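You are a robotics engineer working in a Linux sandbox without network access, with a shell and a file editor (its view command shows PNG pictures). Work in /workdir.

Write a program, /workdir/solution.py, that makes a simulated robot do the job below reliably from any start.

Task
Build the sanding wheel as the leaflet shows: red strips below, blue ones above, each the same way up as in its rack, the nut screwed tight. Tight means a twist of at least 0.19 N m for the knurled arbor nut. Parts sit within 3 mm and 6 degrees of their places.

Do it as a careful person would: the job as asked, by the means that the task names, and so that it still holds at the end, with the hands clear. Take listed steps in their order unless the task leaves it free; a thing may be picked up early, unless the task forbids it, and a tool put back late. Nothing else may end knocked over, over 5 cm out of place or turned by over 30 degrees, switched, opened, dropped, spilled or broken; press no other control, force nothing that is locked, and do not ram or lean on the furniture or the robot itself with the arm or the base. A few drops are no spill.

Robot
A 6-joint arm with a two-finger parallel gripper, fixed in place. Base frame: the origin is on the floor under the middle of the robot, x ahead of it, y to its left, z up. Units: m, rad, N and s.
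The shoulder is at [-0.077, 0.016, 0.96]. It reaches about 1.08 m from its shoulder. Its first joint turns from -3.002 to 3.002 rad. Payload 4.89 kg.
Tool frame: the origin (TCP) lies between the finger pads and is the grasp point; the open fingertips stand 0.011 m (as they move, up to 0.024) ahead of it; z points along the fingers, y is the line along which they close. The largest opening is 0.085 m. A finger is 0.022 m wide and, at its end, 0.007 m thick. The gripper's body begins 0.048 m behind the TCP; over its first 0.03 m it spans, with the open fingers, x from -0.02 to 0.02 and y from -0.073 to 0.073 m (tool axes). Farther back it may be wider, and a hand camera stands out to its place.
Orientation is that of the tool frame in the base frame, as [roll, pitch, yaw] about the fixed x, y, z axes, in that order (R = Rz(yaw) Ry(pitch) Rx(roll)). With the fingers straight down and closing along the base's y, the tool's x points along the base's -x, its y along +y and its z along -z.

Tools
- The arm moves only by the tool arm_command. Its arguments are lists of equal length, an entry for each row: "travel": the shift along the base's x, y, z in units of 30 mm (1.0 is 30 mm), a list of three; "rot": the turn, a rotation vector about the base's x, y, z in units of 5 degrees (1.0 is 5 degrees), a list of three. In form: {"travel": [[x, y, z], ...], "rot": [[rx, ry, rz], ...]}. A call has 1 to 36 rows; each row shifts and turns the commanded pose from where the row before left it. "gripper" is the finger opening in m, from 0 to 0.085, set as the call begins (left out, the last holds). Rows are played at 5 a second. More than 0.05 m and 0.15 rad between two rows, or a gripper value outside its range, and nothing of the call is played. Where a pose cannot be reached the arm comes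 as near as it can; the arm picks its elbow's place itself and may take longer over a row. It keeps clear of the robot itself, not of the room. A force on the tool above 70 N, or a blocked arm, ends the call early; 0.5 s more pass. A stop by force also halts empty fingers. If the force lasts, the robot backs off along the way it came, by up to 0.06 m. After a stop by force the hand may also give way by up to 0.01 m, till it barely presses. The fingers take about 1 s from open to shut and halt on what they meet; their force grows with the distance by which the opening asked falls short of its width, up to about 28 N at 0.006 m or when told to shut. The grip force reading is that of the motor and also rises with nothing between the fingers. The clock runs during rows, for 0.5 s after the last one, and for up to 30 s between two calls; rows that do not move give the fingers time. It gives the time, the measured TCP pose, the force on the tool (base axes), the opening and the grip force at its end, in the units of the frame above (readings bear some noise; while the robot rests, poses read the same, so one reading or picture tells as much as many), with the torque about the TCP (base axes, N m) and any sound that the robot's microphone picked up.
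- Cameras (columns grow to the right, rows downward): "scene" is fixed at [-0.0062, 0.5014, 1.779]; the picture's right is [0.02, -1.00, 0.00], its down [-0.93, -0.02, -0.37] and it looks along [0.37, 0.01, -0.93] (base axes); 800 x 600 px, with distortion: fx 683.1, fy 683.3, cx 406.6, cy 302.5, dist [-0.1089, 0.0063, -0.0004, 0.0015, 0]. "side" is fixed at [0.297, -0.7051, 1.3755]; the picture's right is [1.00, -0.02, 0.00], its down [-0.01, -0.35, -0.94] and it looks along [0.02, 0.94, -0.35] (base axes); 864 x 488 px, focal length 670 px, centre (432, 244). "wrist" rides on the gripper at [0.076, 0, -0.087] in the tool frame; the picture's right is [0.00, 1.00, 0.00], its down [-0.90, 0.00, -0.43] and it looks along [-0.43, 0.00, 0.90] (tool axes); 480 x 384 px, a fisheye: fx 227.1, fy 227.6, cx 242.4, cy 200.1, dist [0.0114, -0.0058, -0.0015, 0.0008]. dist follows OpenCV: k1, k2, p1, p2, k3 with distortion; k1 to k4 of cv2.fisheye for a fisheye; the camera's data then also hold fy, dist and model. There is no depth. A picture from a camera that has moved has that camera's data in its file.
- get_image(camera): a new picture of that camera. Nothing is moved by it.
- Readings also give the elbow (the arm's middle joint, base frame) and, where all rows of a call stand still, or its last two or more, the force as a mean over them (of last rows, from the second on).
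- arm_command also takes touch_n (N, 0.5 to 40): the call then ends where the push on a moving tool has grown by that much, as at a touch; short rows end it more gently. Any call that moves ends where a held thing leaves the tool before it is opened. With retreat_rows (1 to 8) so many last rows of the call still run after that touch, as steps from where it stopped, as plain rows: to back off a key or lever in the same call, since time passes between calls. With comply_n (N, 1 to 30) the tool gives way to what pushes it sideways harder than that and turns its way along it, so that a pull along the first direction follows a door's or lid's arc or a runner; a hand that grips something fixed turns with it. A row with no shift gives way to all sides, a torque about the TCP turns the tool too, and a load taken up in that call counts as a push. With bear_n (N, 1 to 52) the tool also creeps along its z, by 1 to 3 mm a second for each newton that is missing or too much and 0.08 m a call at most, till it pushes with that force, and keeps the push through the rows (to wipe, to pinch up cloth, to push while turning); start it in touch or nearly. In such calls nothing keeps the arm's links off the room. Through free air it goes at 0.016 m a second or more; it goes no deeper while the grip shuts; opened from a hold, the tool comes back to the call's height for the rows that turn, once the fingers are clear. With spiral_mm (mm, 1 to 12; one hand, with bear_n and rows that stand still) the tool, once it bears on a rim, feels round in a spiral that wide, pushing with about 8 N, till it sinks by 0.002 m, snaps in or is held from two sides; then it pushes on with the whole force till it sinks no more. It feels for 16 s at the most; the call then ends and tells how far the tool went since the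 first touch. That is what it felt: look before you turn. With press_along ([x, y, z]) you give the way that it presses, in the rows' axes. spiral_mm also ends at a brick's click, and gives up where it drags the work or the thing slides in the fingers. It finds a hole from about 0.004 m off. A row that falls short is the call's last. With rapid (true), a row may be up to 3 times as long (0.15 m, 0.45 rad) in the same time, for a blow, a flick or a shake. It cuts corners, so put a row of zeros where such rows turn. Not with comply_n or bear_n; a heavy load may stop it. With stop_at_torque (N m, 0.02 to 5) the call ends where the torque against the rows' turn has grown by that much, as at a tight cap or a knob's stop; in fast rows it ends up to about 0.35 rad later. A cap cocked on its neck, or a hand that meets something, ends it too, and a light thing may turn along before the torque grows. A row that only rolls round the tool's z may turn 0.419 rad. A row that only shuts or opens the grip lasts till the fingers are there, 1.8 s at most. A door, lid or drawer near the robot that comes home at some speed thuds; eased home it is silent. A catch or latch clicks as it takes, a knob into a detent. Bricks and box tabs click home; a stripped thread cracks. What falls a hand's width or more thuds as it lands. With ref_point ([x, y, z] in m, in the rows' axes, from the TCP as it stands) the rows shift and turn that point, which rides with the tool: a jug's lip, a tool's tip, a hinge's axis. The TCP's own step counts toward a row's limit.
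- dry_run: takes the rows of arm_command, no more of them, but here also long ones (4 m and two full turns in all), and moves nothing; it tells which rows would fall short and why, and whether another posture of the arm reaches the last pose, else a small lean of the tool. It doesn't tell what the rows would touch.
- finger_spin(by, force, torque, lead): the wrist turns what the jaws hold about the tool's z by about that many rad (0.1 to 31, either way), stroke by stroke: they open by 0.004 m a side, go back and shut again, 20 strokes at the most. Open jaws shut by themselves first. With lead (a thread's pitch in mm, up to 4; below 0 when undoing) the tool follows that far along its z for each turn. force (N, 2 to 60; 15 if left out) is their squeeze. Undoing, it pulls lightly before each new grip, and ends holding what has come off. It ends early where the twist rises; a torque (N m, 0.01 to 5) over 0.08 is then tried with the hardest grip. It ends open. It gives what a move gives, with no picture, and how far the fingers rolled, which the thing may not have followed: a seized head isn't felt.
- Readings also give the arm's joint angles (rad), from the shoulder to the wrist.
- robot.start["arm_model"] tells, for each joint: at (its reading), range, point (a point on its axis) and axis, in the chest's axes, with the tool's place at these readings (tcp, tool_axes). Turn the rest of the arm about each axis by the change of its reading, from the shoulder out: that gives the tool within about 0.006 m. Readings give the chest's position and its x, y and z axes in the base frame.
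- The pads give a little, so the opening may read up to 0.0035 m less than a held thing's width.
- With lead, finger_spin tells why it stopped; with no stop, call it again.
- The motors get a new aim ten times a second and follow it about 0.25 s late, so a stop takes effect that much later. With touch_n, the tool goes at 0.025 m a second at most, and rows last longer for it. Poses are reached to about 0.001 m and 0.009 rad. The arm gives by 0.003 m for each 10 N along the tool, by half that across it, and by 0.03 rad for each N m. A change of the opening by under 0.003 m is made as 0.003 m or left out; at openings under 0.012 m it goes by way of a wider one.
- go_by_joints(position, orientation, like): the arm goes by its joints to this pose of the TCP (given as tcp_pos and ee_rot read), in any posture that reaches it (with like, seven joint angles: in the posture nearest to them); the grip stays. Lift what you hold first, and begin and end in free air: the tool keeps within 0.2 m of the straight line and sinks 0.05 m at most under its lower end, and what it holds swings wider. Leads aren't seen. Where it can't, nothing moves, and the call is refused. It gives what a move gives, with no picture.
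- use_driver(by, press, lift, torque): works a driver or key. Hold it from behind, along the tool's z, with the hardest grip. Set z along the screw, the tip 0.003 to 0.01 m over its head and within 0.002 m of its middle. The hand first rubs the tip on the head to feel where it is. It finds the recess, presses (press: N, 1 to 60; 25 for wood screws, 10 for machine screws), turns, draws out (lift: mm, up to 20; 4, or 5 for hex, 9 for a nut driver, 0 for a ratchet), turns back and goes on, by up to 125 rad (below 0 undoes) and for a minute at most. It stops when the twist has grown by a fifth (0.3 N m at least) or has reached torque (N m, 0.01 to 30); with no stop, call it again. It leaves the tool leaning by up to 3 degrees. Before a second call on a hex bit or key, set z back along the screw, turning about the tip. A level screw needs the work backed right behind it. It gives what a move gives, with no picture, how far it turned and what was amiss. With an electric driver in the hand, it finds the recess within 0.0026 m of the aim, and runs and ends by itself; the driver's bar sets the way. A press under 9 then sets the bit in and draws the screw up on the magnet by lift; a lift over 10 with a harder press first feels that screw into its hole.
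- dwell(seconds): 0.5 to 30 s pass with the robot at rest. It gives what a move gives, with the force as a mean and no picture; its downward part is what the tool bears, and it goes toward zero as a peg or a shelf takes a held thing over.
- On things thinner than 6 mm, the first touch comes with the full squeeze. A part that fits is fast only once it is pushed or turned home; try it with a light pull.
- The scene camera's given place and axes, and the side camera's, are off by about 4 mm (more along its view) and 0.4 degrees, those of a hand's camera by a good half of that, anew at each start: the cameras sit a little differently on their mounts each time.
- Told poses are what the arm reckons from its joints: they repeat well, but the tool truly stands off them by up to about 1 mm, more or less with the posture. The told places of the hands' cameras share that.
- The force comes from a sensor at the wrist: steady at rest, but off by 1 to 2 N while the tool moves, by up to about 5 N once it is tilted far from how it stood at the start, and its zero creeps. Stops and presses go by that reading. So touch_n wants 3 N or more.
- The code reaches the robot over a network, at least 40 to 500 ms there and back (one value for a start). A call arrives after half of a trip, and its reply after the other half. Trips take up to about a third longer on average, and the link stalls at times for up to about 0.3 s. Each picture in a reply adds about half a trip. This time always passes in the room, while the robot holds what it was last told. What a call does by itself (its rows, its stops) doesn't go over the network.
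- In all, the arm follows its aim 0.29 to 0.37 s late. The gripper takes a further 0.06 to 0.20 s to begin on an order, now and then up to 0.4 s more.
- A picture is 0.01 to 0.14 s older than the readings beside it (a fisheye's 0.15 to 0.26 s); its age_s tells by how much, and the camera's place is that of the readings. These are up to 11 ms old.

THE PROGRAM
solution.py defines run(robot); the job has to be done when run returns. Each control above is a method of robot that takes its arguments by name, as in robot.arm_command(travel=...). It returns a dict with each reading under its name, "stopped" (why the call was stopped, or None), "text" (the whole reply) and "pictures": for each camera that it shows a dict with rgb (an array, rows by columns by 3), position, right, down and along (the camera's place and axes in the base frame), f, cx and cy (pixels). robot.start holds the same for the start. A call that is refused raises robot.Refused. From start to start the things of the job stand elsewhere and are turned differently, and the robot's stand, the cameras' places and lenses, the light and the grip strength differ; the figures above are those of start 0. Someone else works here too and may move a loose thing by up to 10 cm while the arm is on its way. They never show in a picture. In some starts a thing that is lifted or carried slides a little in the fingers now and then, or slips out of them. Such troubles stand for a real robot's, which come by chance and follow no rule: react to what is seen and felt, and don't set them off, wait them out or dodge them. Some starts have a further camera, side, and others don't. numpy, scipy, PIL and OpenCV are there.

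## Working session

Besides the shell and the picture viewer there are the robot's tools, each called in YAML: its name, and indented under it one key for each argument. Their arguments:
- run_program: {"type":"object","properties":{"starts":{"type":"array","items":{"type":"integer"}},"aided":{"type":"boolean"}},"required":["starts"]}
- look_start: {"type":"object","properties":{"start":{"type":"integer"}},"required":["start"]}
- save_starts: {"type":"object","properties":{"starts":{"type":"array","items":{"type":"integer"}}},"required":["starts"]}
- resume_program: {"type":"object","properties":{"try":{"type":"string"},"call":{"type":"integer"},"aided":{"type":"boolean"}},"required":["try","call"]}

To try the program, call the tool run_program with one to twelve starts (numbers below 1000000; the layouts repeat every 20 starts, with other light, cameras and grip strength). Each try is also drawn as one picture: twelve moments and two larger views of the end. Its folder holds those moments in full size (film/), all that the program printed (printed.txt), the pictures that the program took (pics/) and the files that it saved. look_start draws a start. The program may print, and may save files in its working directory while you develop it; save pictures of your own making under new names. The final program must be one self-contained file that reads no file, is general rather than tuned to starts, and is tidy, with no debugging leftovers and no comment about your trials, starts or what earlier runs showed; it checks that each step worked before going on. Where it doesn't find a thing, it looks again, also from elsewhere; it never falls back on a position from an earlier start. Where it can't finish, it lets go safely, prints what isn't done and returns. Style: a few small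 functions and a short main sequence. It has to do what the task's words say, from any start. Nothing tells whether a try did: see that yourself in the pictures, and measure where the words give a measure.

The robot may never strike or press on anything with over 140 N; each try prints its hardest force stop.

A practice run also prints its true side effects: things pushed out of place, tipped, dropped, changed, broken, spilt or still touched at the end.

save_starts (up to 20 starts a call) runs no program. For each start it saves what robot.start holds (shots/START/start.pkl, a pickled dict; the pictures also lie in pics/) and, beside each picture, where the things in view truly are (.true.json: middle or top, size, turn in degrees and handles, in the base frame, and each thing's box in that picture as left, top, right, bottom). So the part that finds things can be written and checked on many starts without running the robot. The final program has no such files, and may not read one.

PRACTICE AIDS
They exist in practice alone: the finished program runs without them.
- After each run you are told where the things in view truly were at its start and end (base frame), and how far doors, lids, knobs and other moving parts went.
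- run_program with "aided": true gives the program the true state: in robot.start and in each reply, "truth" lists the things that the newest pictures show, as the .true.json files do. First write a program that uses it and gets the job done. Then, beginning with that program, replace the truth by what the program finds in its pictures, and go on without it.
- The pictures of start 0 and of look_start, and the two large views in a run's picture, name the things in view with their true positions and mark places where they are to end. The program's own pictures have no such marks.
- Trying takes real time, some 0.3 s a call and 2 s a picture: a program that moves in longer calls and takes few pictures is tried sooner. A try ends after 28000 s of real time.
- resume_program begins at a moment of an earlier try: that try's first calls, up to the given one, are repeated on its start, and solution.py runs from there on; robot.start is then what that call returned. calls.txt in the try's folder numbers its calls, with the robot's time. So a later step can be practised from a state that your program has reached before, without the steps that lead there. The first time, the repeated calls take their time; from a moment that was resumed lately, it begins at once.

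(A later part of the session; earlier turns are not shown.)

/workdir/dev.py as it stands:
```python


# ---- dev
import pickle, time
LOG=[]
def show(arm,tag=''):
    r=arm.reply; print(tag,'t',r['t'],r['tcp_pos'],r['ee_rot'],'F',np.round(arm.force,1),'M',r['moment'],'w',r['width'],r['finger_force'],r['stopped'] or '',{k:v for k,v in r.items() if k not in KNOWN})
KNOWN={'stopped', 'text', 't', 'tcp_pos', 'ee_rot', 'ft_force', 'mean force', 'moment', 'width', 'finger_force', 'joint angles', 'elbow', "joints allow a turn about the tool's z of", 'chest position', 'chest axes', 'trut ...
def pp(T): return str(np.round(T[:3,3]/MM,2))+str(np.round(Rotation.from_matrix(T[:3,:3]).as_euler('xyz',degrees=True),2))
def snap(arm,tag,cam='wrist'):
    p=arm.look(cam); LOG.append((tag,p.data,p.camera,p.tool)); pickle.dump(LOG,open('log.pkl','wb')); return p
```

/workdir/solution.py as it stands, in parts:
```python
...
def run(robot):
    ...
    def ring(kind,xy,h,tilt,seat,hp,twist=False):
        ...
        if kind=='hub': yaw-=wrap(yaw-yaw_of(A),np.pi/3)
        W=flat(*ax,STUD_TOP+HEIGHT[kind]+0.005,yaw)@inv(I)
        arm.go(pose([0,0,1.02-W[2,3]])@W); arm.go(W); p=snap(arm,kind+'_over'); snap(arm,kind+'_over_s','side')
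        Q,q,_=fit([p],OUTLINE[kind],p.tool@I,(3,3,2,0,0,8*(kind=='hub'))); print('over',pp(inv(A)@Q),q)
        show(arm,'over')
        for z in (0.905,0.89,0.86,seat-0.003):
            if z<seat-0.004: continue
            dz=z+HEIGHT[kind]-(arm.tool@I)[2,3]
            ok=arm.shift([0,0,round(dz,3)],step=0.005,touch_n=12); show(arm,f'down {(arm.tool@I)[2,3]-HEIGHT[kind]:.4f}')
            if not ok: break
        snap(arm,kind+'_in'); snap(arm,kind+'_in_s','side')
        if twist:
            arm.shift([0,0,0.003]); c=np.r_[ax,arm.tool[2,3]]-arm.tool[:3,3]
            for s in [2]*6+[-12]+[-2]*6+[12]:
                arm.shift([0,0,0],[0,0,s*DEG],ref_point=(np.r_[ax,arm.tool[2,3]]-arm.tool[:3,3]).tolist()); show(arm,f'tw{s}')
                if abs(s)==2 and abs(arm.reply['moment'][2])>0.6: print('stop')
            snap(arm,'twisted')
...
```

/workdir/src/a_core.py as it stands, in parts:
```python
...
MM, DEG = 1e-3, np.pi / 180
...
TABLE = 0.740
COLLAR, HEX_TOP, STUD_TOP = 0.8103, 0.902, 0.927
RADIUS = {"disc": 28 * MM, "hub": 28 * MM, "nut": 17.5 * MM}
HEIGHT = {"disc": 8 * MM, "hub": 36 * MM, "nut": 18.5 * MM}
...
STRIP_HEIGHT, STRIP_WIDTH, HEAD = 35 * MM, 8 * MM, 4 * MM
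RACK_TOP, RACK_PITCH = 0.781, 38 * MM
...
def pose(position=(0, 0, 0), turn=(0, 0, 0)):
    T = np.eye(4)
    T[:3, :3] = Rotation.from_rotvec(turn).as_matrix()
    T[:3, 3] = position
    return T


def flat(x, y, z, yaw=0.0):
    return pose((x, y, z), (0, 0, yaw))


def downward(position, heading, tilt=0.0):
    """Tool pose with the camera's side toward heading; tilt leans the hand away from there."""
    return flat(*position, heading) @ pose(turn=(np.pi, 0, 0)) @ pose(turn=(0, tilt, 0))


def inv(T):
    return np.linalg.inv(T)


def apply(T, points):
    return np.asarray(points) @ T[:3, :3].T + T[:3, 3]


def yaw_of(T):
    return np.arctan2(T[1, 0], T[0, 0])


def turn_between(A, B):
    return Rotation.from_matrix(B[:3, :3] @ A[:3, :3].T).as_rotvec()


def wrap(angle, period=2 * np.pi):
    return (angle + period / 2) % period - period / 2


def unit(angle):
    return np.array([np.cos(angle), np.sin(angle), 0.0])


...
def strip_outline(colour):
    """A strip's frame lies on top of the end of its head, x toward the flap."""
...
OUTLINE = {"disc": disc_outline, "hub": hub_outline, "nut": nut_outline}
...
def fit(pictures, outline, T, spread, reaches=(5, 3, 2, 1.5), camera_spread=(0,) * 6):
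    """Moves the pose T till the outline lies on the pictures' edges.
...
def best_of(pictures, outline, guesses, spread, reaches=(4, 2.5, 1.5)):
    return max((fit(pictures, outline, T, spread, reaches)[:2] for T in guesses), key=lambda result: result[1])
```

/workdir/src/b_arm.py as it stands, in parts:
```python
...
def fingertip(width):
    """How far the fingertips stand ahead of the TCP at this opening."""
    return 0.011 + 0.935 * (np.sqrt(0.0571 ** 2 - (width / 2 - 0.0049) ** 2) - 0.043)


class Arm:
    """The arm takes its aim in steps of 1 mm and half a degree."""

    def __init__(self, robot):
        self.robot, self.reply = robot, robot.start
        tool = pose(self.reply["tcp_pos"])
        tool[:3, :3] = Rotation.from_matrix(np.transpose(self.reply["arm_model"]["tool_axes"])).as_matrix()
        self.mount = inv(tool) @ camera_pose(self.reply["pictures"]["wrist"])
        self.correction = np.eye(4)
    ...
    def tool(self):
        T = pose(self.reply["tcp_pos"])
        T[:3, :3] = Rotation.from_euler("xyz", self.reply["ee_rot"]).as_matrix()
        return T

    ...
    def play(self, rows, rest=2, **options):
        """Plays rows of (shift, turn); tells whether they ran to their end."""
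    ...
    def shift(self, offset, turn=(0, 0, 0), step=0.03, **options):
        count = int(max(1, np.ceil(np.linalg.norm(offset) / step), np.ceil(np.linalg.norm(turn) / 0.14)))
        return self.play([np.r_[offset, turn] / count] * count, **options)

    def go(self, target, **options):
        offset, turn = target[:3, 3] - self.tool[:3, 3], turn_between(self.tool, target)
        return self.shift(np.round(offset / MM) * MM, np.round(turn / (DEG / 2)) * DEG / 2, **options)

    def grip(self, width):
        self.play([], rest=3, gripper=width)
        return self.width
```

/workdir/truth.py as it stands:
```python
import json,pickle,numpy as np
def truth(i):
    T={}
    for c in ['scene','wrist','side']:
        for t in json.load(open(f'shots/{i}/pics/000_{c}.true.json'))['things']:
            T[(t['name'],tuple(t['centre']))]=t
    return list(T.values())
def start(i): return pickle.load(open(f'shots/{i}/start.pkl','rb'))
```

View /workdir/v/lay0.png

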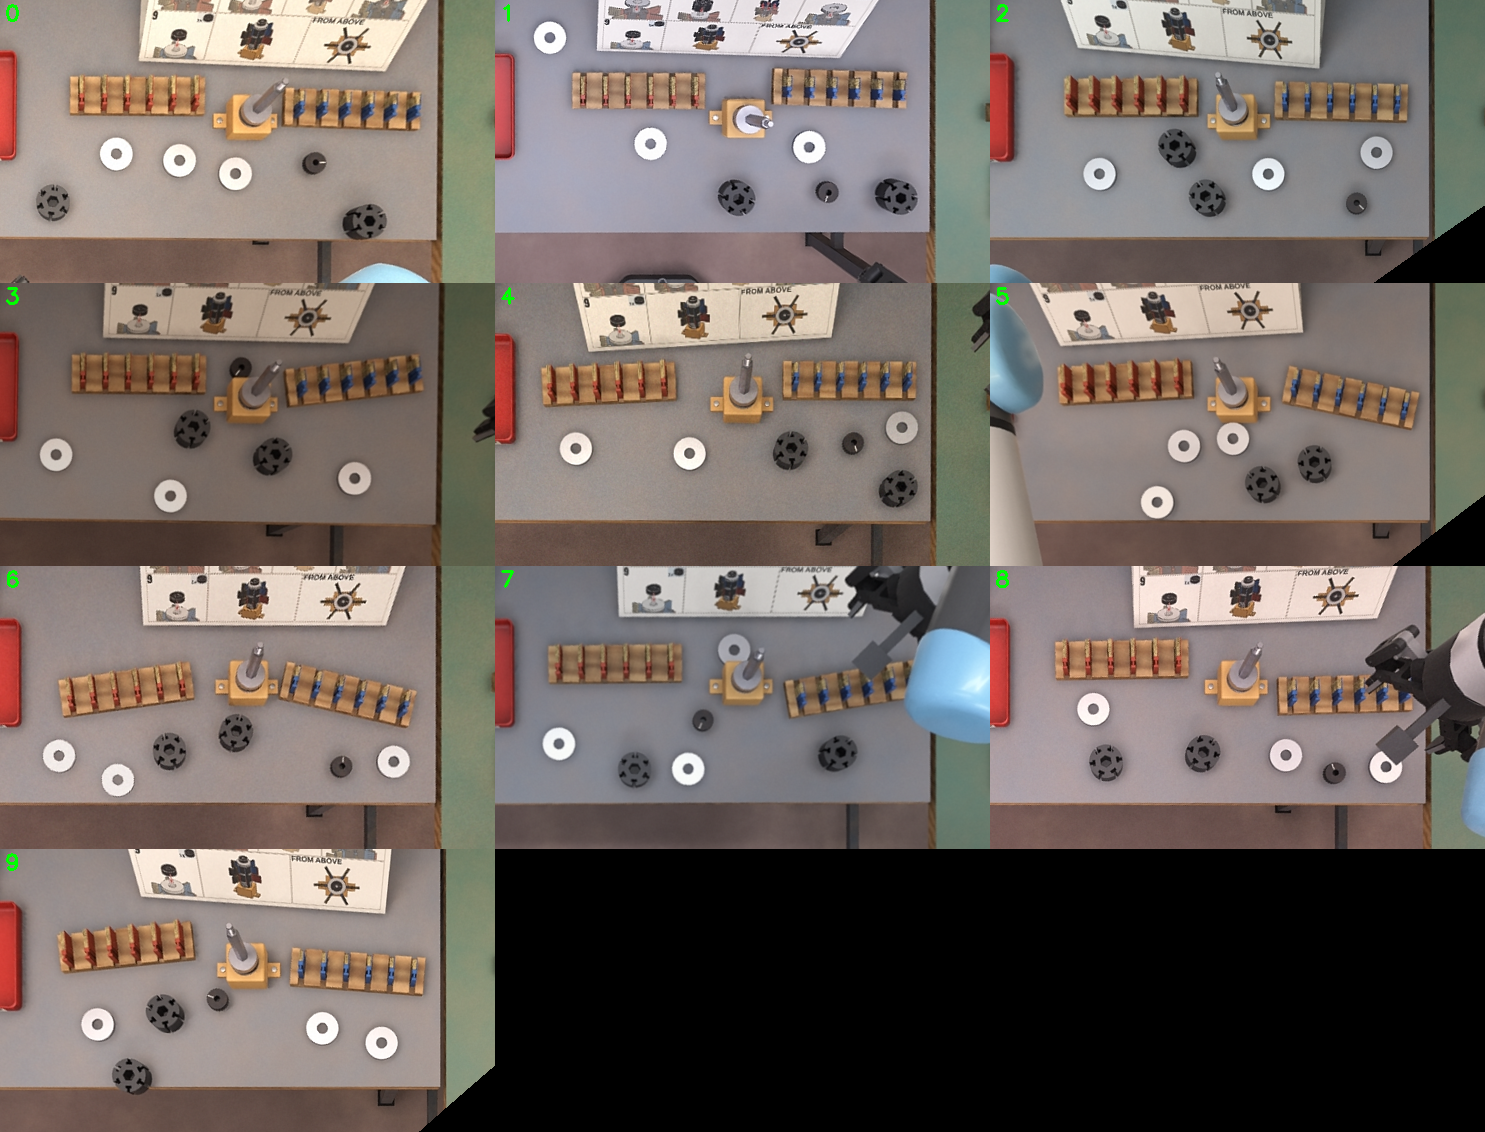

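View /workdir/v/lay1.png

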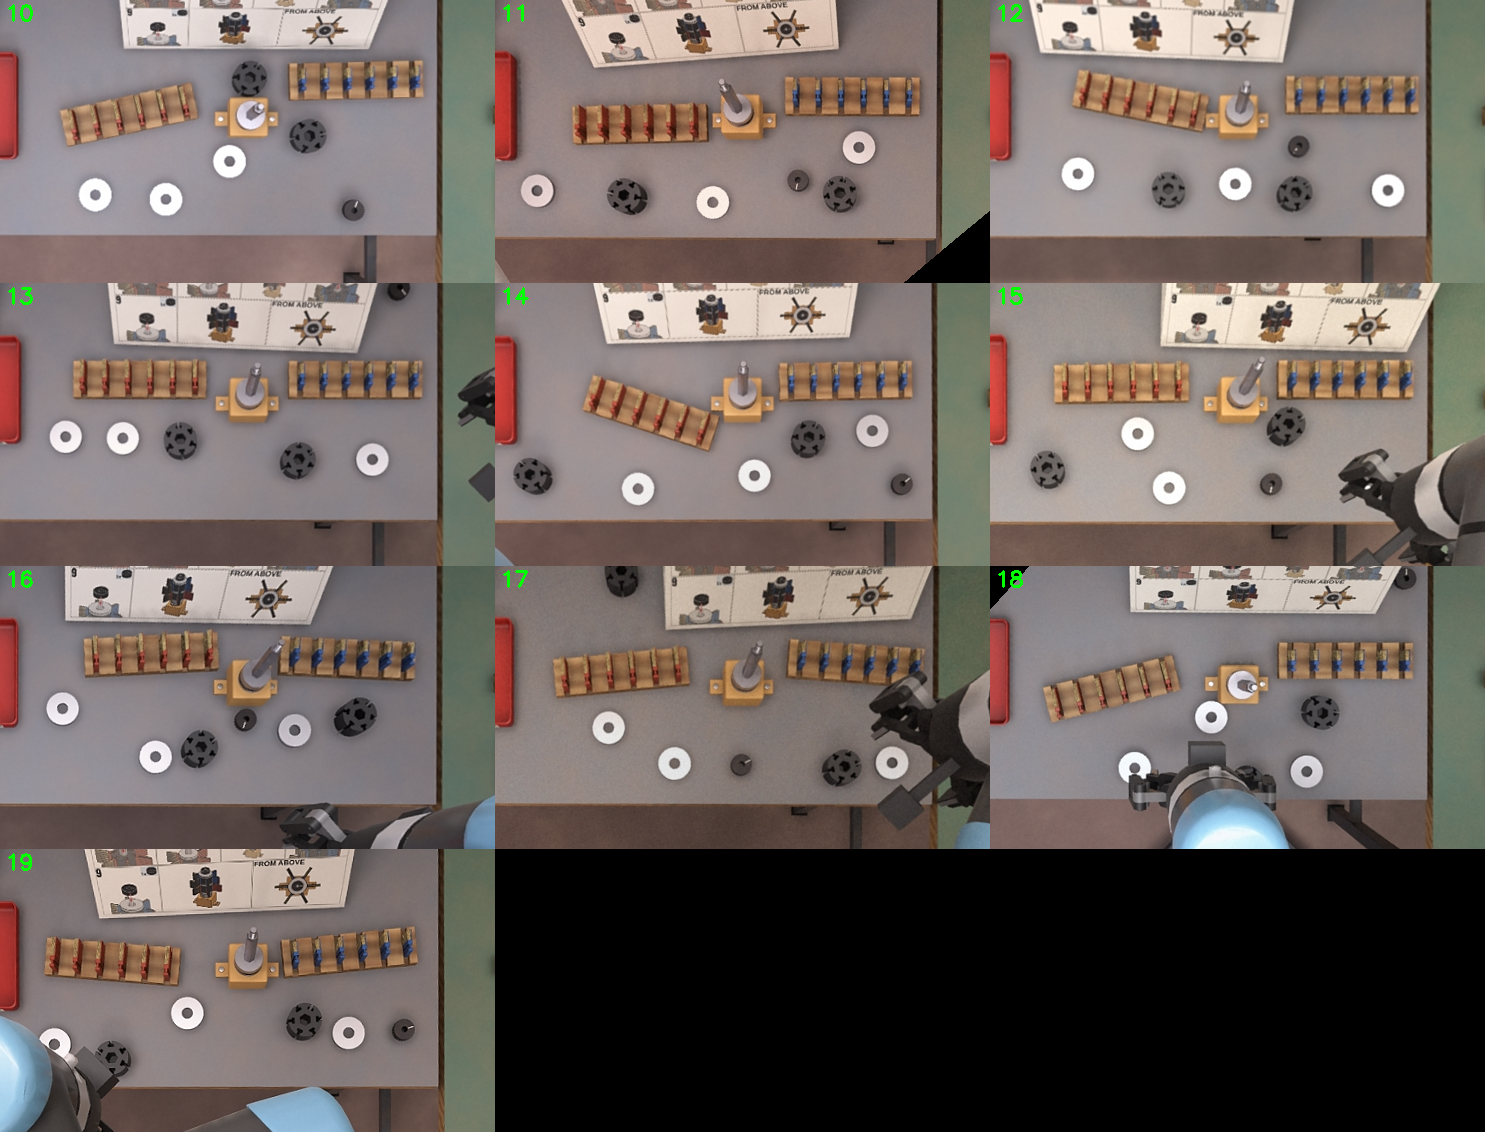

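```bash
cd /workdir && cat > t6.py <<'EOF'
exec(open('src/a_core.py').read())
from truth import *
import pickle
AR=pickle.load(open('arbors.pkl','rb'))
d=start(0); print(d['arm_model']); 
for i in range(20):
    d=start(i); A=AR[i]; m=d['arm_model']
    W=A[:3,3]; dx,dy=W[0]-.06,W[1]; q1=np.arctan2(dy,dx)-np.arcsin(.134/np.hypot(dx,dy))
    h=yaw_of(A)+np.arange(6)*np.pi/3
    print(i,np.round(A[:2,3],3),'r%.2f'%np.hypot(dx,dy),'q1 %.0f'%(q1/DEG),'max|q6| %.0f'%(np.abs(wrap(q1+np.pi-h)).max()/DEG),d['tcp_pos'],np.round(d['ee_rot'],2),m['joints'][0]['point'] if 'joints' in m else '',d['chest position'],list(d['pictures']))
EOF
python3 t6.py; tail -c 1500 runs/007_start0/printed.txt
```

```text
{'at': [1.45595, -0.06877, 0.0, 1.56504, 1.49592, 1.57115, 1.45526], 'range': [[-2.96706, 2.96706], [-1.65806, 1.95477], [0.0, 0.0], [0.03491, 2.86234], [-1.15192, 4.76475], [-2.96706, 2.96706], [-3.05433, 3.05433]], 'point': [[0.06, 0.0, 0.0], [-0.0771, 0.0158, 0.0], [-0.0771, 0.0158, 0.0], [0.0497, -0.0282, 0.424], [0.0945, 0.3601, 0.4532], [-0.0317, 0.3746, 0.4532], [-0.0202, 0.4739, 0.3532]], 'axis': [[0.0, 0.0, 1.0], [-0.9934, 0.1145, 0.0], [0.0, 0.0, 0.0], [-0.9934, 0.1145, 0.0], [0.9934, -0.1145, 0.0], [-0.1145, -0.9934, 0.0003], [0.0003, -0.0004, -1.0]], 'slides': [False, False, False, False, False, False, False], 'tcp': [-0.0202, 0.4739, 0.2111], 'tool_axes': [[-1.0, -0.0007, -0.0003], [-0.0007, 1.0, -0.0004], [0.0003, -0.0004, -1.0]]}
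0 [0.453 0.497] r0.63 q1 39 max|q6| 156 [-0.0203, 0.4738, 1.1712] [-3.14  0.    3.14]  [-0.0, -0.0001, 0.9601] ['scene', 'wrist', 'side']
1 [0.555 0.468] r0.68 q1 32 max|q6| 163 [0.4687, 0.3077, 1.2018] [-3.14  0.    3.14]  [0.0002, 0.0002, 0.9598] ['scene', 'wrist', 'side']
2 [0.515 0.495] r0.67 q1 36 max|q6| 159 [0.1445, 0.4262, 1.1858] [-3.14  0.   -3.14]  [-0.0, -0.0, 0.9598] ['scene', 'wrist', 'side']
3 [0.483 0.459] r0.62 q1 35 max|q6| 161 [0.4867, 0.1955, 1.1298] [3.14 0.   3.14]  [-0.0, -0.0001, 0.96] ['scene', 'wrist', 'side']
4 [0.443 0.443] r0.59 q1 36 max|q6| 159 [0.5374, 0.1579, 1.1763] [-3.14  0.    3.14]  [0.0001, 0.0001, 0.96] ['scene', 'wrist', 'side']
5 [0.443 0.356] r0.52 q1 28 max|q6| 167 [0.1968, 0.4314, 1.1588] [-3.14  0.   -3.14]  [0.0, 0.0002, 0.96] ['scene', 'wrist', 'side']
6 [0.478 0.4  ] r0.58 q1 30 max|q6| 165 [0.5473, 0.0764, 1.1873] [3.14 0.   3.14]  [-0.0001, -0.0002, 0.9599] ['scene', 'wrist', 'side']
7 [0.446 0.436] r0.58 q1 35 max|q6| 159 [0.4632, 0.3221, 1.1565] [-3.14  0.    3.14]  [-0.0001, -0.0001, 0.96] ['scene', 'wrist', 'side']
8 [0.512 0.572] r0.73 q1 41 max|q6| 154 [0.4863, 0.3848, 1.1293] [3.14 0.   3.14]  [-0.0001, 0.0002, 0.9601] ['scene', 'wrist', 'side']
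9 [0.519 0.507] r0.68 q1 37 max|q6| 158 [-0.0249, 0.4735, 1.1897] [ 3.14  0.   -3.14]  [0.0001, -0.0001, 0.9601] ['scene', 'wrist', 'side']
10 [0.548 0.538] r0.73 q1 37 max|q6| 158 [0.0671, 0.5234, 1.1541] [ 3.14 -0.   -3.14]  [0.0001, -0.0001, 0.9601] ['scene', 'wrist', 'side']
11 [0.408 0.468] r0.58 q1 40 max|q6| 156 [0.0407, 0.5588, 1.1269] [3.14 0.   3.14]  [-0.0, 0.0, 0.9599] ['scene', 'wrist', 'side']
12 [0.367 0.494] r0.58 q1 45 max|q6| 150 [0.4323, 0.1184, 1.157] [-3.14  0.    3.14]  [0.0, -0.0001, 0.9601] ['scene', 'wrist', 'side']
13 [0.371 0.495] r0.58 q1 45 max|q6| 151 [0.4206, 0.2126, 1.1613] [-3.14  0.    3.14]  [-0.0001, 0.0001, 0.96] ['scene', 'wrist', 'side']
14 [0.481 0.539] r0.68 q1 41 max|q6| 154 [-0.0494, 0.5507, 1.1538] [ 3.14  0.   -3.14]  [-0.0001, -0.0001, 0.9601] ['scene', 'wrist', 'side']
15 [0.456 0.579] r0.70 q1 45 max|q6| 150 [0.3153, 0.3311, 1.1332] [3.14 0.   3.14]  [0.0002, -0.0001, 0.9601] ['scene', 'wrist', 'side']
16 [0.486 0.603] r0.74 q1 44 max|q6| 151 [0.2102, 0.4009, 1.1912] [-3.14  0.    3.14]  [0.0001, -0.0001, 0.96] ['scene', 'wrist', 'side']
17 [0.454 0.503] r0.64 q1 40 max|q6| 156 [0.3675, 0.271, 1.1808] [-3.14 -0.   -3.14]  [-0.0001, -0.0001, 0.9602] ['scene', 'wrist', 'side']
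18 [0.627 0.084] r0.57 q1 -5 max|q6| 155 [0.5265, 0.1914, 1.158] [ 3.14 -0.    3.14]  [0.0001, 0.0, 0.9598] ['scene', 'wrist', 'side']
19 [0.443 0.505] r0.63 q1 41 max|q6| 154 [0.1083, 0.427, 1.2105] [ 3.14  0.   -3.14]  [-0.0002, 0.0, 0.9598] ['scene', 'wrist', 'side']
M [-0.06, -0.32, -0.06] w 0.0 20.2  {'out of reach, approached as far as the arm can': 'row 1 (row 1: joint 6 at its end (1 is at the shoulder); short by 0.005 m and 0.035 rad)'}
tw2 t 96.6 [0.2666, 0.5579, 1.0835] [2.833, -0.236, 1.042] F [-1.8  0.9 -1.5] M [-0.11, -0.26, -0.07] w 0.0 19.5  {'out of reach, approached as far as the arm can': 'row 1 (row 1: joint 6 at its end (1 is at the shoulder); short by 0.005 m and 0.035 rad)'}
tw-12 t 98.2 [0.282, 0.5936, 1.0825] [2.829, -0.234, 0.834] F [-2.3  0.4 -0.8] M [-0.06, -0.28, -0.02] w 0.0 20.3  {}
tw-2 t 99.5 [0.2848, 0.6002, 1.0823] [2.829, -0.234, 0.798] F [-2.4  0.6 -0.9] M [-0.12, -0.33, -0.05] w 0.0 20.0  {}
tw-2 t 100.8 [0.2887, 0.6056, 1.082] [2.829, -0.233, 0.764] F [-1.9  1.2 -0.5] M [-0.25, -0.27, -0.09] w 0.0 19.7  {}
tw-2 t 102.2 [0.2924, 0.6105, 1.0822] [2.829, -0.236, 0.73] F [-2.3  0.1 -0.9] M [0.05, -0.29, 0.05] w 0.0 19.7  {}
tw-2 t 103.5 [0.2964, 0.6159, 1.0822] [2.829, -0.236, 0.693] F [-2.6  0.6 -0.9] M [-0.13, -0.36, -0.01] w 0.0 19.6  {}
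tw-2 t 104.8 [0.3006, 0.6203, 1.0824] [2.829, -0.236, 0.661] F [-2.5 -0.3 -0.4] M [0.05, -0.33, 0.04] w 0.0 19.3  {}
tw-2 t 106.2 [0.3047, 0.6254, 1.0825] [2.829, -0.236, 0.628] F [-2.1 -0.1 -0.6] M [-0.01, -0.26, 0.02] w 0.0 20.3  {}
tw12 t 107.7 [0.2818, 0.5934, 1.0825] [2.829, -0.236, 0.834] F [-2.1  0.8 -1. ] M [-0.11, -0.26, -0.04] w 0.0 19.8  {}
open t 110.2 [0.2816, 0.5935, 1.0818] [2.829, -0.236, 0.834] F [-2.5  0.6 -1.4] M [-0.09, -0.37, -0.04] w 0.0701 0.1  {}
```

```bash
cd /workdir && python3 - <<'EOF'
s=open('src/b_arm.py').read()
s=s.replace('''class Arm:''','''def base_and_roll(T):
    """The angles of the arm's first and last joints at this tool pose."""
    x, y, _ = T[:3, 3] - 0.242 * T[:3, 2] - (0.06, 0, 0)
    base = np.arctan2(y, x) - np.arcsin(min(1, 0.134 / np.hypot(x, y)))
    link = np.cross(unit(base + np.pi / 2), T[:3, 2])
    return base, np.arctan2(np.cross(link, T[:3, 0]) @ T[:3, 2], link @ T[:3, 0])


def sweep(start, end):
    """Poses from start to end, turning the way round that the last joint allows."""
    rough = np.subtract(*np.subtract(base_and_roll(end), base_and_roll(start)))
    spin = rough + wrap(yaw_of(end) - yaw_of(start) - rough)
    lean = turn_between(inv(end) @ flat(0, 0, 0, spin) @ start, np.eye(4))
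    offset = end[:3, 3] - start[:3, 3]
    count = int(max(np.linalg.norm(offset) / 0.04, np.hypot(spin, np.linalg.norm(lean)) / 0.13) + 1)
    poses = [flat(0, 0, 0, s * spin) @ start @ pose(turn=s * lean) for s in np.linspace(0, 1, count + 1)]
    for k, T in enumerate(poses):
        T[:3, 3] = start[:3, 3] + offset * k / count
    return poses


class Arm:''')
s=s.replace('''    def grip(self''','''    def follow(self, poses, **options):
        return self.play([np.r_[B[:3, 3] - A[:3, 3], turn_between(A, B)] for A, B in zip(poses, poses[1:])], **options)

    def grip(self''')
open('src/b_arm.py','w').write(s)
EOF
cat > t7.py <<'EOF'
exec(open('src/a_core.py').read()+open('src/b_arm.py').read())
a=downward([.3,.5,1],300*DEG,35*DEG); b=downward([.1,.6,1],135*DEG,0)@pose(turn=(.05,0,0))
P=sweep(a,b); print(len(P),np.abs(P[-1]-b).max(),np.abs(P[0]-a).max()); print(np.round([base_and_roll(p)[1]/DEG for p in P]))
a=downward([.3,.5,1],10*DEG,35*DEG); b=downward([.45,.5,1],80*DEG,0)
P=sweep(a,b); print(len(P),np.abs(P[-1]-b).max()); print(np.round([base_and_roll(p)[1]/DEG for p in P]))
print(base_and_roll(downward([-0.0203, 0.4738, 1.1712],np.pi)))
EOF
python3 t7.py; python3 -c "
from truth import *
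for t in truth(0): print(t['name'],t['centre'],t.get('turn'))"
```

```text
24 2.220446049250313e-16 0.0
[-52. -45. -39. -33. -27. -21. -15.  -9.  -3.   4.  11.  18.  25.  33.
  41.  49.  57.  66.  75.  83.  92. 101. 109. 118.]
41 3.3306690738754696e-16
[-134. -125. -117. -109. -100.  -93.  -85.  -78.  -71.  -64.  -58.  -52.
  -46.  -40.  -34.  -29.  -23.  -18.  -12.   -6.   -0.    6.   12.   18.
   25.   31.   38.   45.   52.   59.   66.   73.   81.   88.   96.  103.
  110.  118.  125.  133.  140.]
(np.float64(1.4560922947368238), np.float64(1.4560922947368238))
flange disc [0.249, 0.616, 0.744] None
flange disc [0.318, 0.532, 0.744] None
flange disc [0.37, 0.449, 0.744] None
slotted hub [0.112, 0.631, 0.758] None
long sanding strip [0.276, 0.728, 0.763] None
long sanding strip [0.303, 0.702, 0.763] None
long sanding strip [0.33, 0.675, 0.763] None
long sanding strip [0.356, 0.648, 0.763] None
long sanding strip [0.383, 0.621, 0.763] None
long sanding strip [0.41, 0.594, 0.763] None
slotted hub [0.462, 0.24, 0.758] None
short sanding strip [0.521, 0.459, 0.763] None
short sanding strip [0.547, 0.431, 0.763] None
short sanding strip [0.573, 0.404, 0.763] None
short sanding strip [0.599, 0.376, 0.763] None
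short sanding strip [0.625, 0.349, 0.763] None
```

```bash
cd /workdir && cat > exp.py <<'EOF'
def run(robot):
    arm=Arm(robot); h0=225*DEG
    def to(T,**k):
        ok=arm.follow(sweep(arm.tool,T),**k)
        if not ok: show(arm,'FAIL')
        if np.linalg.norm(arm.tool[:3,3]-T[:3,3])>0.0012 or np.linalg.norm(turn_between(arm.tool,T))>.01: arm.go(T)
    A=flat(.4448,.5013,TABLE,-45*DEG); ax=A[:2,3]
    to(downward([.35,.45,1.05],h0)); to(downward([*ax,1.0],h0))
    V=[]
    for h,z in ((105,0.945),(165,.945),(225,.945),(285,.945),(345,.945),(300,1.02)):
        to(downward([*ax,z],h*DEG)); V.append(snap(arm,f'arb{h}'))
    A,q,c=fit(V,arbor_outline,A,(5,5,0,0,0,3),(8,5,3,2,1.5,1.5),(2,2,3,.3,.3,.3)); arm.correction=c
    print('arbor',pp(A),q,pp(c)); ax=A[:2,3]; print(repr(A),repr(c),repr(arm.mount))
    def up(z=1.0): arm.shift([0,0,z-arm.tool[2,3]])
    def ring(kind,xy,h,tilt,seat,hp,twist=False):
        top=TABLE+HEIGHT[kind]
        to(downward([*xy,1.0],h)); to(downward([*(np.array(xy)-0.05*unit(h)[:2]),top+0.05],h),gripper=0.072)
        p=snap(arm,kind+'_look')
        P,q=best_of([p],OUTLINE[kind],[flat(*xy,top,a*DEG) for a in (range(0,60,10) if kind=='hub' else [0])],(5,5,0,0,0,8*(kind=='hub')))
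        print(kind,pp(P),q)
        w=2*RADIUS[kind]; low=TABLE+0.0012 if kind=='disc' else top-0.016
        corner=np.array([-0.011*(tilt>0),0,fingertip(w)])
        G=downward([0,0,0],h,tilt); G[:3,3]=np.r_[P[:2,3],low]-(0.003 if kind=='disc' else .006)*(tilt>0)*unit(h)-G[:3,:3]@corner
        to(pose([0,0,0.04])@G); arm.go(G,step=0.01,touch_n=8); show(arm,'at')
        arm.grip(0); show(arm,'grip'); p=snap(arm,kind+'_grip'); I=inv(arm.tool)@P
        arm.shift([0,0,0.04]); show(arm,'lift'); p=snap(arm,kind+'_lift')
        Q,q,_=fit([p],OUTLINE[kind],p.tool@I,(3,3,2,0,0,8*(kind=='hub'))); print('in hand',pp(I),pp(inv(p.tool)@Q),q); I=inv(p.tool)@Q
        up(1.02)
        yaw=yaw_of(Q)+hp-h
        if kind=='hub': yaw-=wrap(yaw-yaw_of(A),np.pi/3)
        W=flat(*ax,STUD_TOP+HEIGHT[kind]+0.005,yaw)@inv(I)
        to(pose([0,0,1.02-W[2,3]])@W); arm.go(W); p=snap(arm,kind+'_over'); snap(arm,kind+'_over_s','side')
        Q,q,_=fit([p],OUTLINE[kind],p.tool@I,(3,3,2,0,0,8*(kind=='hub'))); print('over',pp(inv(A)@Q),q)
        show(arm,'over')
        for z in (0.905,0.89,0.86,seat-0.003):
            if z<seat-0.004: continue
            dz=z+HEIGHT[kind]-(arm.tool@I)[2,3]
            ok=arm.shift([0,0,round(dz,3)],step=0.005,touch_n=12); show(arm,f'down {(arm.tool@I)[2,3]-HEIGHT[kind]:.4f}')
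            if not ok: break
        snap(arm,kind+'_in'); snap(arm,kind+'_in_s','side')
        if twist:
            arm.shift([0,0,0.003]); tot=0
            def tw(s): arm.shift([0,0,0],[0,0,s*DEG],ref_point=(np.r_[ax,arm.tool[2,3]]-arm.tool[:3,3]).tolist(),rest=3)
            for sg in (1,-1):
                tot=0
                for k in range(7):
                    tw(2*sg); tot+=2*sg; p=snap(arm,f'tw{tot}'); Q,q,_=fit([p],OUTLINE[kind],p.tool@I,(3,3,2,0,0,8))
                    print(tot,arm.reply['moment'],np.round(arm.force,1),'hub %.1f'%(wrap(yaw_of(Q)-yaw_of(A),np.pi/3)/DEG),q)
                    if abs(arm.reply['moment'][2])>0.5: break
                tw(-tot)
        arm.grip(0.07); show(arm,'open'); snap(arm,kind+'_rel'); up(1.02)
    ring('disc',(.318,.532),300*DEG,35*DEG,COLLAR,315*DEG)
    ring('hub',(.112,.631),135*DEG,35*DEG,COLLAR+0.008,135*DEG,True)
    to(downward([*(ax+0.1*unit(315*DEG)[:2]),1.02],135*DEG)); arm.go(downward([*(ax+0.07*unit(315*DEG)[:2]),0.9],135*DEG)); snap(arm,'hub_on'); up(1.02)
EOF
cat src/a_core.py src/b_arm.py dev.py exp.py > solution.py
```

```text
(no output)
```

run_program:
  starts: [0]
  aided: true

```text
start 0: the program ran to its end; ended at 132 s after 91 calls; force stops 0; side effects: none; picture: runs/008_start0/film.png
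truly, at the start (base frame, m): flange disc middle [0.249, 0.616, 0.744], turned 27.0 degrees; flange disc middle [0.318, 0.532, 0.744], turned 100.0 degrees; flange disc middle [0.37, 0.449, 0.744], turned -15.0 degrees; slotted hub middle [0.112, 0.631, 0.758], turned -23.0 degrees; long sanding strip middle [0.276, 0.728, 0.763], turned 45.0 degrees; long sanding strip middle [0.303, 0.702, 0.763], turned 45.0 degrees; long sanding strip middle [0.33, 0.675, 0.763], turned 45.0 degrees; long sanding strip middle [0.356, 0.648, 0.763], turned 45.0 degrees; long sanding strip middle [0.383, 0.621, 0.763], turned 45.0 degrees; long sanding strip middle [0.41, 0.594, 0.763], turned 45.0 degrees; slotted hub middle [0.462, 0.24, 0.758], turned -13.0 degrees; short sanding strip middle [0.521, 0.459, 0.763], turned 43.0 degrees; short sanding strip middle [0.547, 0.431, 0.763], turned 43.0 degrees; short sanding strip middle [0.573, 0.404, 0.763], turned 43.0 degrees; short sanding strip middle [0.599, 0.376, 0.763], turned 43.0 degrees; short sanding strip middle [0.625, 0.349, 0.763], turned 43.0 degrees
truly, at the end (base frame, m): flange disc middle [0.249, 0.616, 0.744], turned 27.0 degrees; flange disc middle [0.445, 0.502, 0.814], turned 117.0 degrees; flange disc middle [0.37, 0.449, 0.744], turned -15.0 degrees; slotted hub middle [0.445, 0.502, 0.836], turned -41.0 degrees; long sanding strip middle [0.276, 0.728, 0.763], turned 45.0 degrees; long sanding strip middle [0.303, 0.702, 0.763], turned 45.0 degrees; long sanding strip middle [0.33, 0.675, 0.763], turned 45.0 degrees; long sanding strip middle [0.356, 0.648, 0.763], turned 45.0 degrees; long sanding strip middle [0.383, 0.621, 0.763], turned 45.0 degrees; long sanding strip middle [0.41, 0.594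, 0.763], turned 45.0 degrees; slotted hub middle [0.462, 0.24, 0.758], turned -13.0 degrees; short sanding strip middle [0.521, 0.459, 0.763], turned 43.0 degrees; short sanding strip middle [0.547, 0.431, 0.763], turned 43.0 degrees; short sanding strip middle [0.573, 0.404, 0.763], turned 43.0 degrees; short sanding strip middle [0.599, 0.376, 0.763], turned 43.0 degrees; short sanding strip middle [0.625, 0.349, 0.763], turned 43.0 degrees
.4404, 0.5063, 0.8852] [-3.129, -0.607, -0.791] F [0.2 2.6 0.6] M [0.08, -0.4, 0.22] w 0.0542 26.6  {}
down 0.8087 t 55.1 [0.4403, 0.5065, 0.8331] [-3.133, -0.608, -0.789] F [-0.   3.2  3. ] M [-0.18, -0.32, 0.12] w 0.0542 27.1  {}
open t 57.7 [0.4403, 0.5066, 0.8332] [-3.135, -0.608, -0.789] F [-2.8  0.8 -0.2] M [-0.11, -0.32, 0.13] w 0.0704 0.1  {}
hub [111.93 629.93 776.  ][ 0.    0.   37.33] 0.7941176470588235
at t 73.8 [0.117, 0.6243, 0.7827] [-3.141, -0.606, 2.356] F [0.2 0.9 0.7] M [-0.17, -0.03, 0.09] w 0.0735 0.1  {}
grip t 75.6 [0.1171, 0.6243, 0.7829] [-3.141, -0.606, 2.356] F [0.1 0.8 0.9] M [-0.14, -0.04, 0.08] w 0.0561 27.2  {}
lift t 77.3 [0.117, 0.6242, 0.8229] [-3.141, -0.606, 2.356] F [-0.2  0.7  0.4] M [-0.23, -0.08, 0.08] w 0.0561 27.3  {}
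in hand [ 2.35  0.33 10.02][145.52   4.39  96.31] [ 2.95 -0.58 10.22][145.52   4.34  96.24] 0.7990196078431373
over [  0.95  -0.43 226.56][ 2.000e-02 -3.300e-01  5.964e+01] 0.7941176470588235
over t 84.5 [0.4487, 0.4939, 0.9737] [3.138, -0.604, 1.962] F [-0.2  1.1 -0.2] M [-0.24, -0.06, 0.05] w 0.0561 28.1  {}
down 0.9058 t 87.4 [0.4486, 0.4938, 0.9485] [3.138, -0.604, 1.962] F [-0.1  0.8  0.9] M [-0.3, -0.06, 0.05] w 0.0561 27.0  {}
down 0.8893 t 89.3 [0.4485, 0.4939, 0.932] [3.135, -0.609, 1.965] F [0.4 4.8 1. ] M [-0.07, -0.09, 0.03] w 0.0561 27.7  {}
down 0.8608 t 91.6 [0.4483, 0.4943, 0.9035] [3.136, -0.607, 1.963] F [0.4 4.5 1. ] M [-0.18, -0.02, 0.07] w 0.0561 27.8  {}
down 0.8182 t 94.6 [0.4484, 0.4942, 0.8609] [3.138, -0.609, 1.962] F [-1.   4.2  5.9] M [-0.23, 0.06, 0.02] w 0.0561 27.5  {}
2 [-0.11, -0.12, -0.04] [-0.6  4.4  0.3] hub 1.3 0.7401960784313726
4 [-0.12, -0.17, -0.11] [-0.   4.5  0. ] hub 3.2 0.7303921568627451
6 [-0.13, -0.04, 0.02] [-0.   5.3  1.1] hub 5.2 0.7303921568627451
8 [-0.11, -0.18, -0.38] [ 1.1  4.5 -0.6] hub 5.4 0.6911764705882353
10 [-0.16, -0.27, -0.39] [ 1.6  2.6 -2.5] hub 5.6 0.7254901960784313
12 [-0.19, -0.3, -0.46] [ 3.   0.5 -0.5] hub 5.6 0.75
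14 [-0.47, 0.3, -0.28] [ 2.9  1.2 -0.1] hub 16.0 0.45098039215686275
-2 [0.03, -0.3, 0.39] [ 2.1  4.1 -1.7] hub -5.5 0.7401960784313726
-4 [-0.1, 0.1, 0.48] [ 1.4  2.5 -0.1] hub -5.3 0.7401960784313726
-6 [-0.16, -0.22, 0.35] [0.6 1.6 1.1] hub -6.0 0.6911764705882353
-8 [-0.05, -0.23, 0.38] [ 0.7  1.9 -2.3] hub -5.5 0.7450980392156863
-10 [-0.11, 0.04, 0.54] [ 1.   1.5 -0.4] hub -5.2 0.7107843137254902
open t 122.6 [0.4485, 0.494, 0.8611] [-3.14, -0.601, 1.958] F [-0.1  0.9  0.4] M [-0.16, -0.04, 0.02] w 0.0704 0.1  {}
```

```bash
cd /workdir && head -20 runs/008_start0/printed.txt; tail -4 runs/008_start0/calls.txt; ls runs/008_start0 runs/008_start0/pics | head -60; cat > vw.py <<'EOF'
import sys,pickle,cv2,numpy as np
L=pickle.load(open(f'runs/{sys.argv[1]}/log.pkl','rb'))
tags=sys.argv[2:]
ims=[]
for t in tags:
    for tag,d,*_ in L:
        if tag==t:
            im=d['rgb']
            if im.shape[1]!=480: im=cv2.resize(im[60:330,260:598],(480,384)) if im.shape[1]==864 else cv2.resize(im,(480,384))
            im=cv2.resize(im,None,fx=1.5,fy=1.5,interpolation=cv2.INTER_CUBIC); cv2.putText(im,t,(5,20),0,.7,(0,255,0),2); ims.append(im); break
while len(ims)%2: ims.append(0*ims[0])
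cv2.imwrite('v/a.png',np.vstack([np.hstack(ims[i:i+2]) for i in range(0,len(ims),2)])[...,::-1])
EOF
python3 vw.py 008_start0 hub_lift hub_over hub_in hub_on
```

```text
arbor [444.93 501.19 740.  ][  0.     0.   -45.11] 0.9306666666666666 [ 1.52  0.38 -4.37][-0.38  0.16  0.05]
array([[ 0.70570657,  0.70850422,  0.        ,  0.44493211],
       [-0.70850422,  0.70570657,  0.        ,  0.5011884 ],
       [ 0.        ,  0.        ,  1.        ,  0.74      ],
       [ 0.        ,  0.        ,  0.        ,  1.        ]]) array([[ 9.99995917e-01, -8.88626595e-04,  2.71599123e-03,
         1.52252097e-03],
       [ 8.70392134e-04,  9.99977125e-01,  6.70756512e-03,
         3.76005810e-04],
       [-2.72188962e-03, -6.70517375e-03,  9.99973816e-01,
        -4.37021593e-03],
       [ 0.00000000e+00,  0.00000000e+00,  0.00000000e+00,
         1.00000000e+00]]) array([[-5.91356085e-05, -9.01582692e-01, -4.32606802e-01,
         7.64743900e-02],
       [ 9.99999944e-01,  8.94040472e-05, -3.23020226e-04,
        -4.81063517e-04],
       [ 3.29906244e-04, -4.32606797e-01,  9.01582636e-01,
        -8.65227499e-02],
       [ 0.00000000e+00,  0.00000000e+00,  0.00000000e+00,
         1.00000000e+00]])
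disc [317.   531.63 748.  ][0. 0. 0.] 0.9333333333333333
88 127.5 s arm_command
89 129.6 s arm_command
90 129.7 s get_image
91 132.0 s arm_command
runs/008_start0:
calls.txt
film
film.png
log.pkl
pics
printed.txt
solution.py

runs/008_start0/pics:
000_scene.json
000_scene.png
000_side.json
000_side.png
000_wrist.json
000_wrist.png
005_wrist.json
005_wrist.png
007_wrist.json
007_wrist.png
010_wrist.json
010_wrist.png
012_wrist.json
012_wrist.png
015_wrist.json
015_wrist.png
017_wrist.json
017_wrist.png
021_wrist.json
021_wrist.png
026_wrist.json
026_wrist.png
028_wrist.json
028_wrist.png
033_wrist.json
033_wrist.png
034_side.json
034_side.png
041_wrist.json
041_wrist.png
042_side.json
042_side.png
044_wrist.json
044_wrist.png
050_wrist.json
050_wrist.png
055_wrist.json
055_wrist.png
057_wrist.json
057_wrist.png
062_wrist.json
062_wrist.png
063_side.json
063_side.png
070_wrist.json
070_wrist.png
071_side.json
071_side.png
074_wrist.json
074_wrist.png
```

View /workdir/v/a.png

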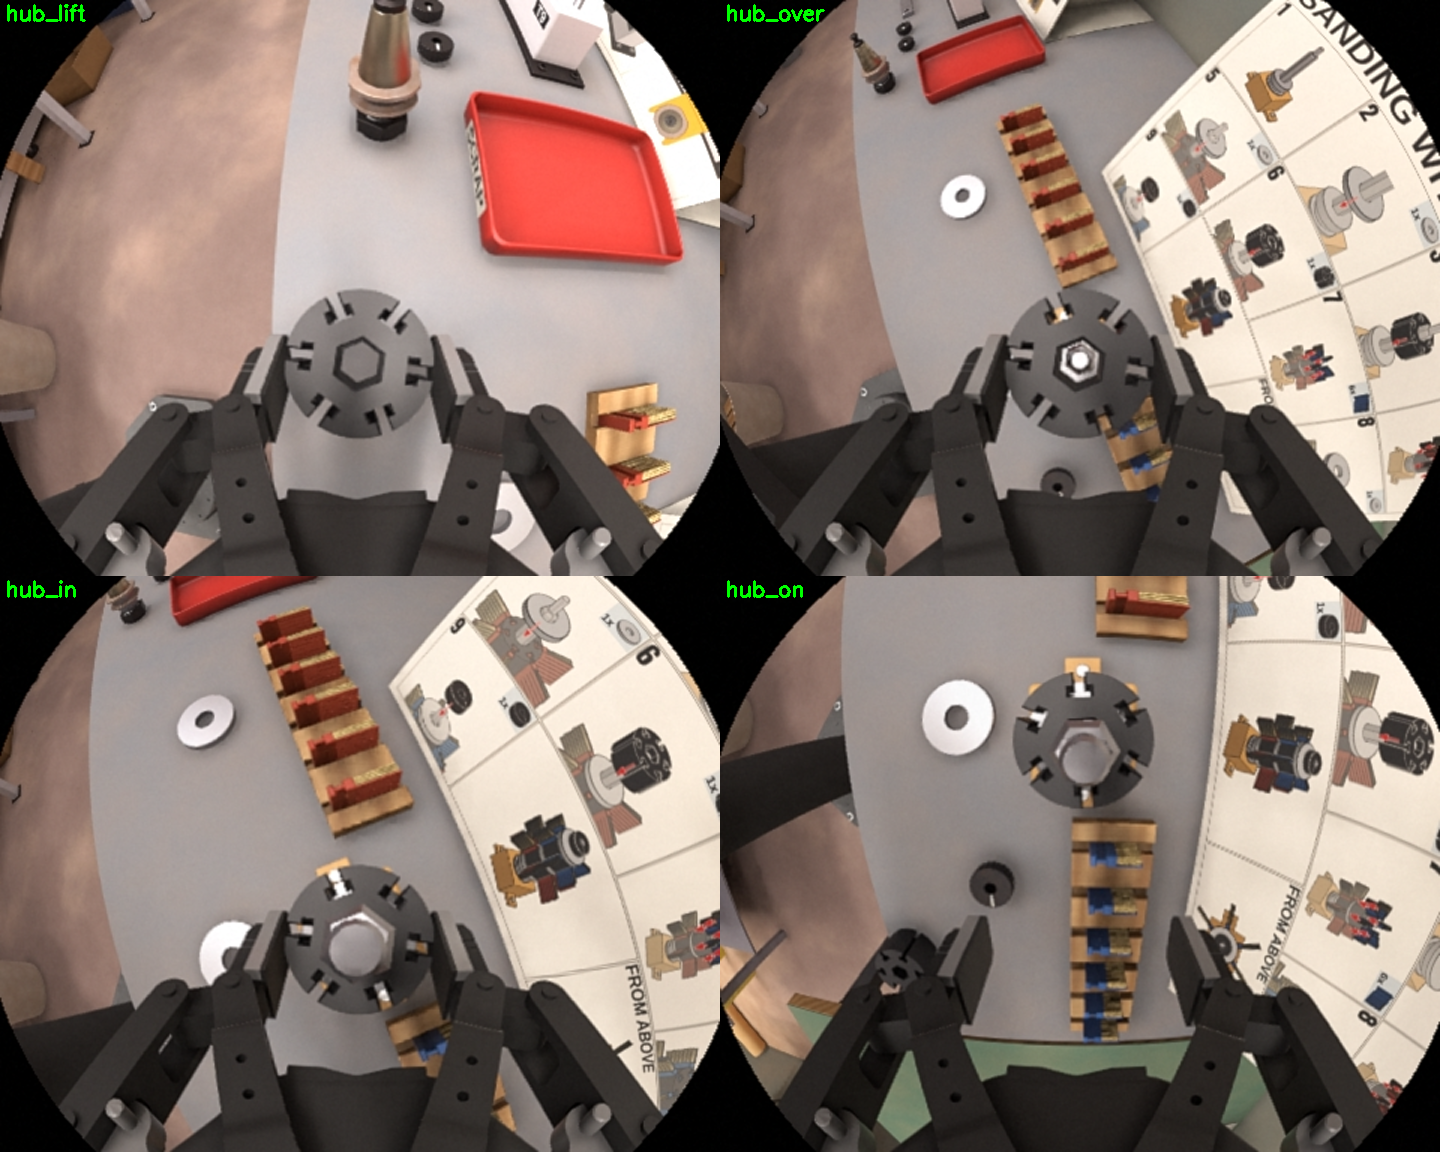

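```bash
cd /workdir && cat > exp.py <<'EOF'
def run(robot):
    arm=Arm.__new__(Arm); arm.robot,arm.reply=robot,robot.start
    A=flat(0.44493211,0.5011884,TABLE,-45.11*DEG); ax=A[:2,3]
    arm.correction=pose(np.array([1.5225,.376,-4.370])*MM,(-6.706e-3,2.719e-3,0.88e-3))
    arm.mount=np.array([[-5.91356085e-05, -9.01582692e-01, -4.32606802e-01,7.64743900e-02],[ 9.99999944e-01,  8.94040472e-05, -3.23020226e-04,-4.81063517e-04],[ 3.29906244e-04, -4.32606797e-01,  9.01582636e-01,-8.65227499e-02],[0,0,0,1]])
    def to(T,**k):
        ok=arm.follow(sweep(arm.tool,T),**k)
        if not ok: show(arm,'FAIL')
        if np.linalg.norm(arm.tool[:3,3]-T[:3,3])>0.0012 or np.linalg.norm(turn_between(arm.tool,T))>.01: arm.go(T)
    def up(z=1.0): arm.shift([0,0,z-arm.tool[2,3]])
    H=flat(*ax,COLLAR+.044,yaw_of(A)); so=strip_outline('red')
    for k,(xy,off) in enumerate(zip([(.41,.594),(.383,.621),(.356,.648),(.33,.675)],[0,0.8,-0.8,1.6])):
        S=flat(*xy,RACK_TOP,45*DEG)@flat(-.025,0,0)
        G=lambda S:S@downward((.033,0,.007),np.pi)
        to(pose([0,0,.2])@G(S),gripper=.024); arm.go(pose([0,0,.035])@G(S)); p=snap(arm,f'rack{k}')
        S,q,_=fit([p],so,S,(3,3,0,0,0,4)); print('strip',pp(S),q)
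        arm.go(G(S),step=.01,touch_n=8); arm.grip(0); show(arm,'grip'); p=snap(arm,f'grip{k}'); I=inv(arm.tool)@S
        Q,q,_=fit([p],so,p.tool@I,(1,1,1,1,2,2)); print('grip',pp(I),pp(inv(p.tool)@Q),q)
        up(1.0)
        slot=lambda H:H@flat(0,0,0,k*np.pi/3)@flat(.01793,0,STRIP_HEIGHT)
        W=slot(H)@flat(.045,0,.004)@inv(I)
        to(pose([0,0,1-W[2,3]])@W); arm.go(W); p=snap(arm,f'pre{k}')
        H,q,_=fit([p],hub_outline,H,(1,1,0,0,0,4)); Q,q2,_=fit([p],so,p.tool@I,(1,1,1,1,2,2)); I=inv(p.tool)@Q
        print('hub',pp(inv(A)@H),q,'in hand',pp(I),q2)
        W=slot(H)@flat(off*MM,0,.003)@inv(I); arm.go(W); p=snap(arm,f'over{k}'); snap(arm,f'overs{k}','side')
        foot=lambda: np.round(apply(inv(slot(H))@arm.tool@I,[0,0,0])/MM,2)
        print('foot',foot()); show(arm,'over')
        for dz in (-.007,-.012,-.022):
            ok=arm.shift([0,0,dz],step=.002,touch_n=4); show(arm,f'down {foot()}')
            if not ok: break
        p=snap(arm,f'in{k}'); snap(arm,f'ins{k}','side'); Q,q2,_=fit([p],so,p.tool@I,(1,1,1,1,2,2)); print('in hand',pp(inv(p.tool)@Q),q2)
        if foot()[2]>-5: 
            arm.shift([0,0,.003]); W=slot(H)@flat(0,0,.003)@inv(I); arm.go(W); arm.shift([0,0,-.04],step=.002,touch_n=4);show(arm,f'again {foot()}')
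        arm.grip(.024); p=snap(arm,f'rel{k}'); up(1.0)
    to(downward([*(ax+0.07*unit(315*DEG)[:2]),1.0],135*DEG)); arm.shift([0,0,-.08]); snap(arm,'end'); snap(arm,'ends','side')
EOF
cat src/a_core.py src/b_arm.py dev.py exp.py > solution.py
```

```text
(no output)
```

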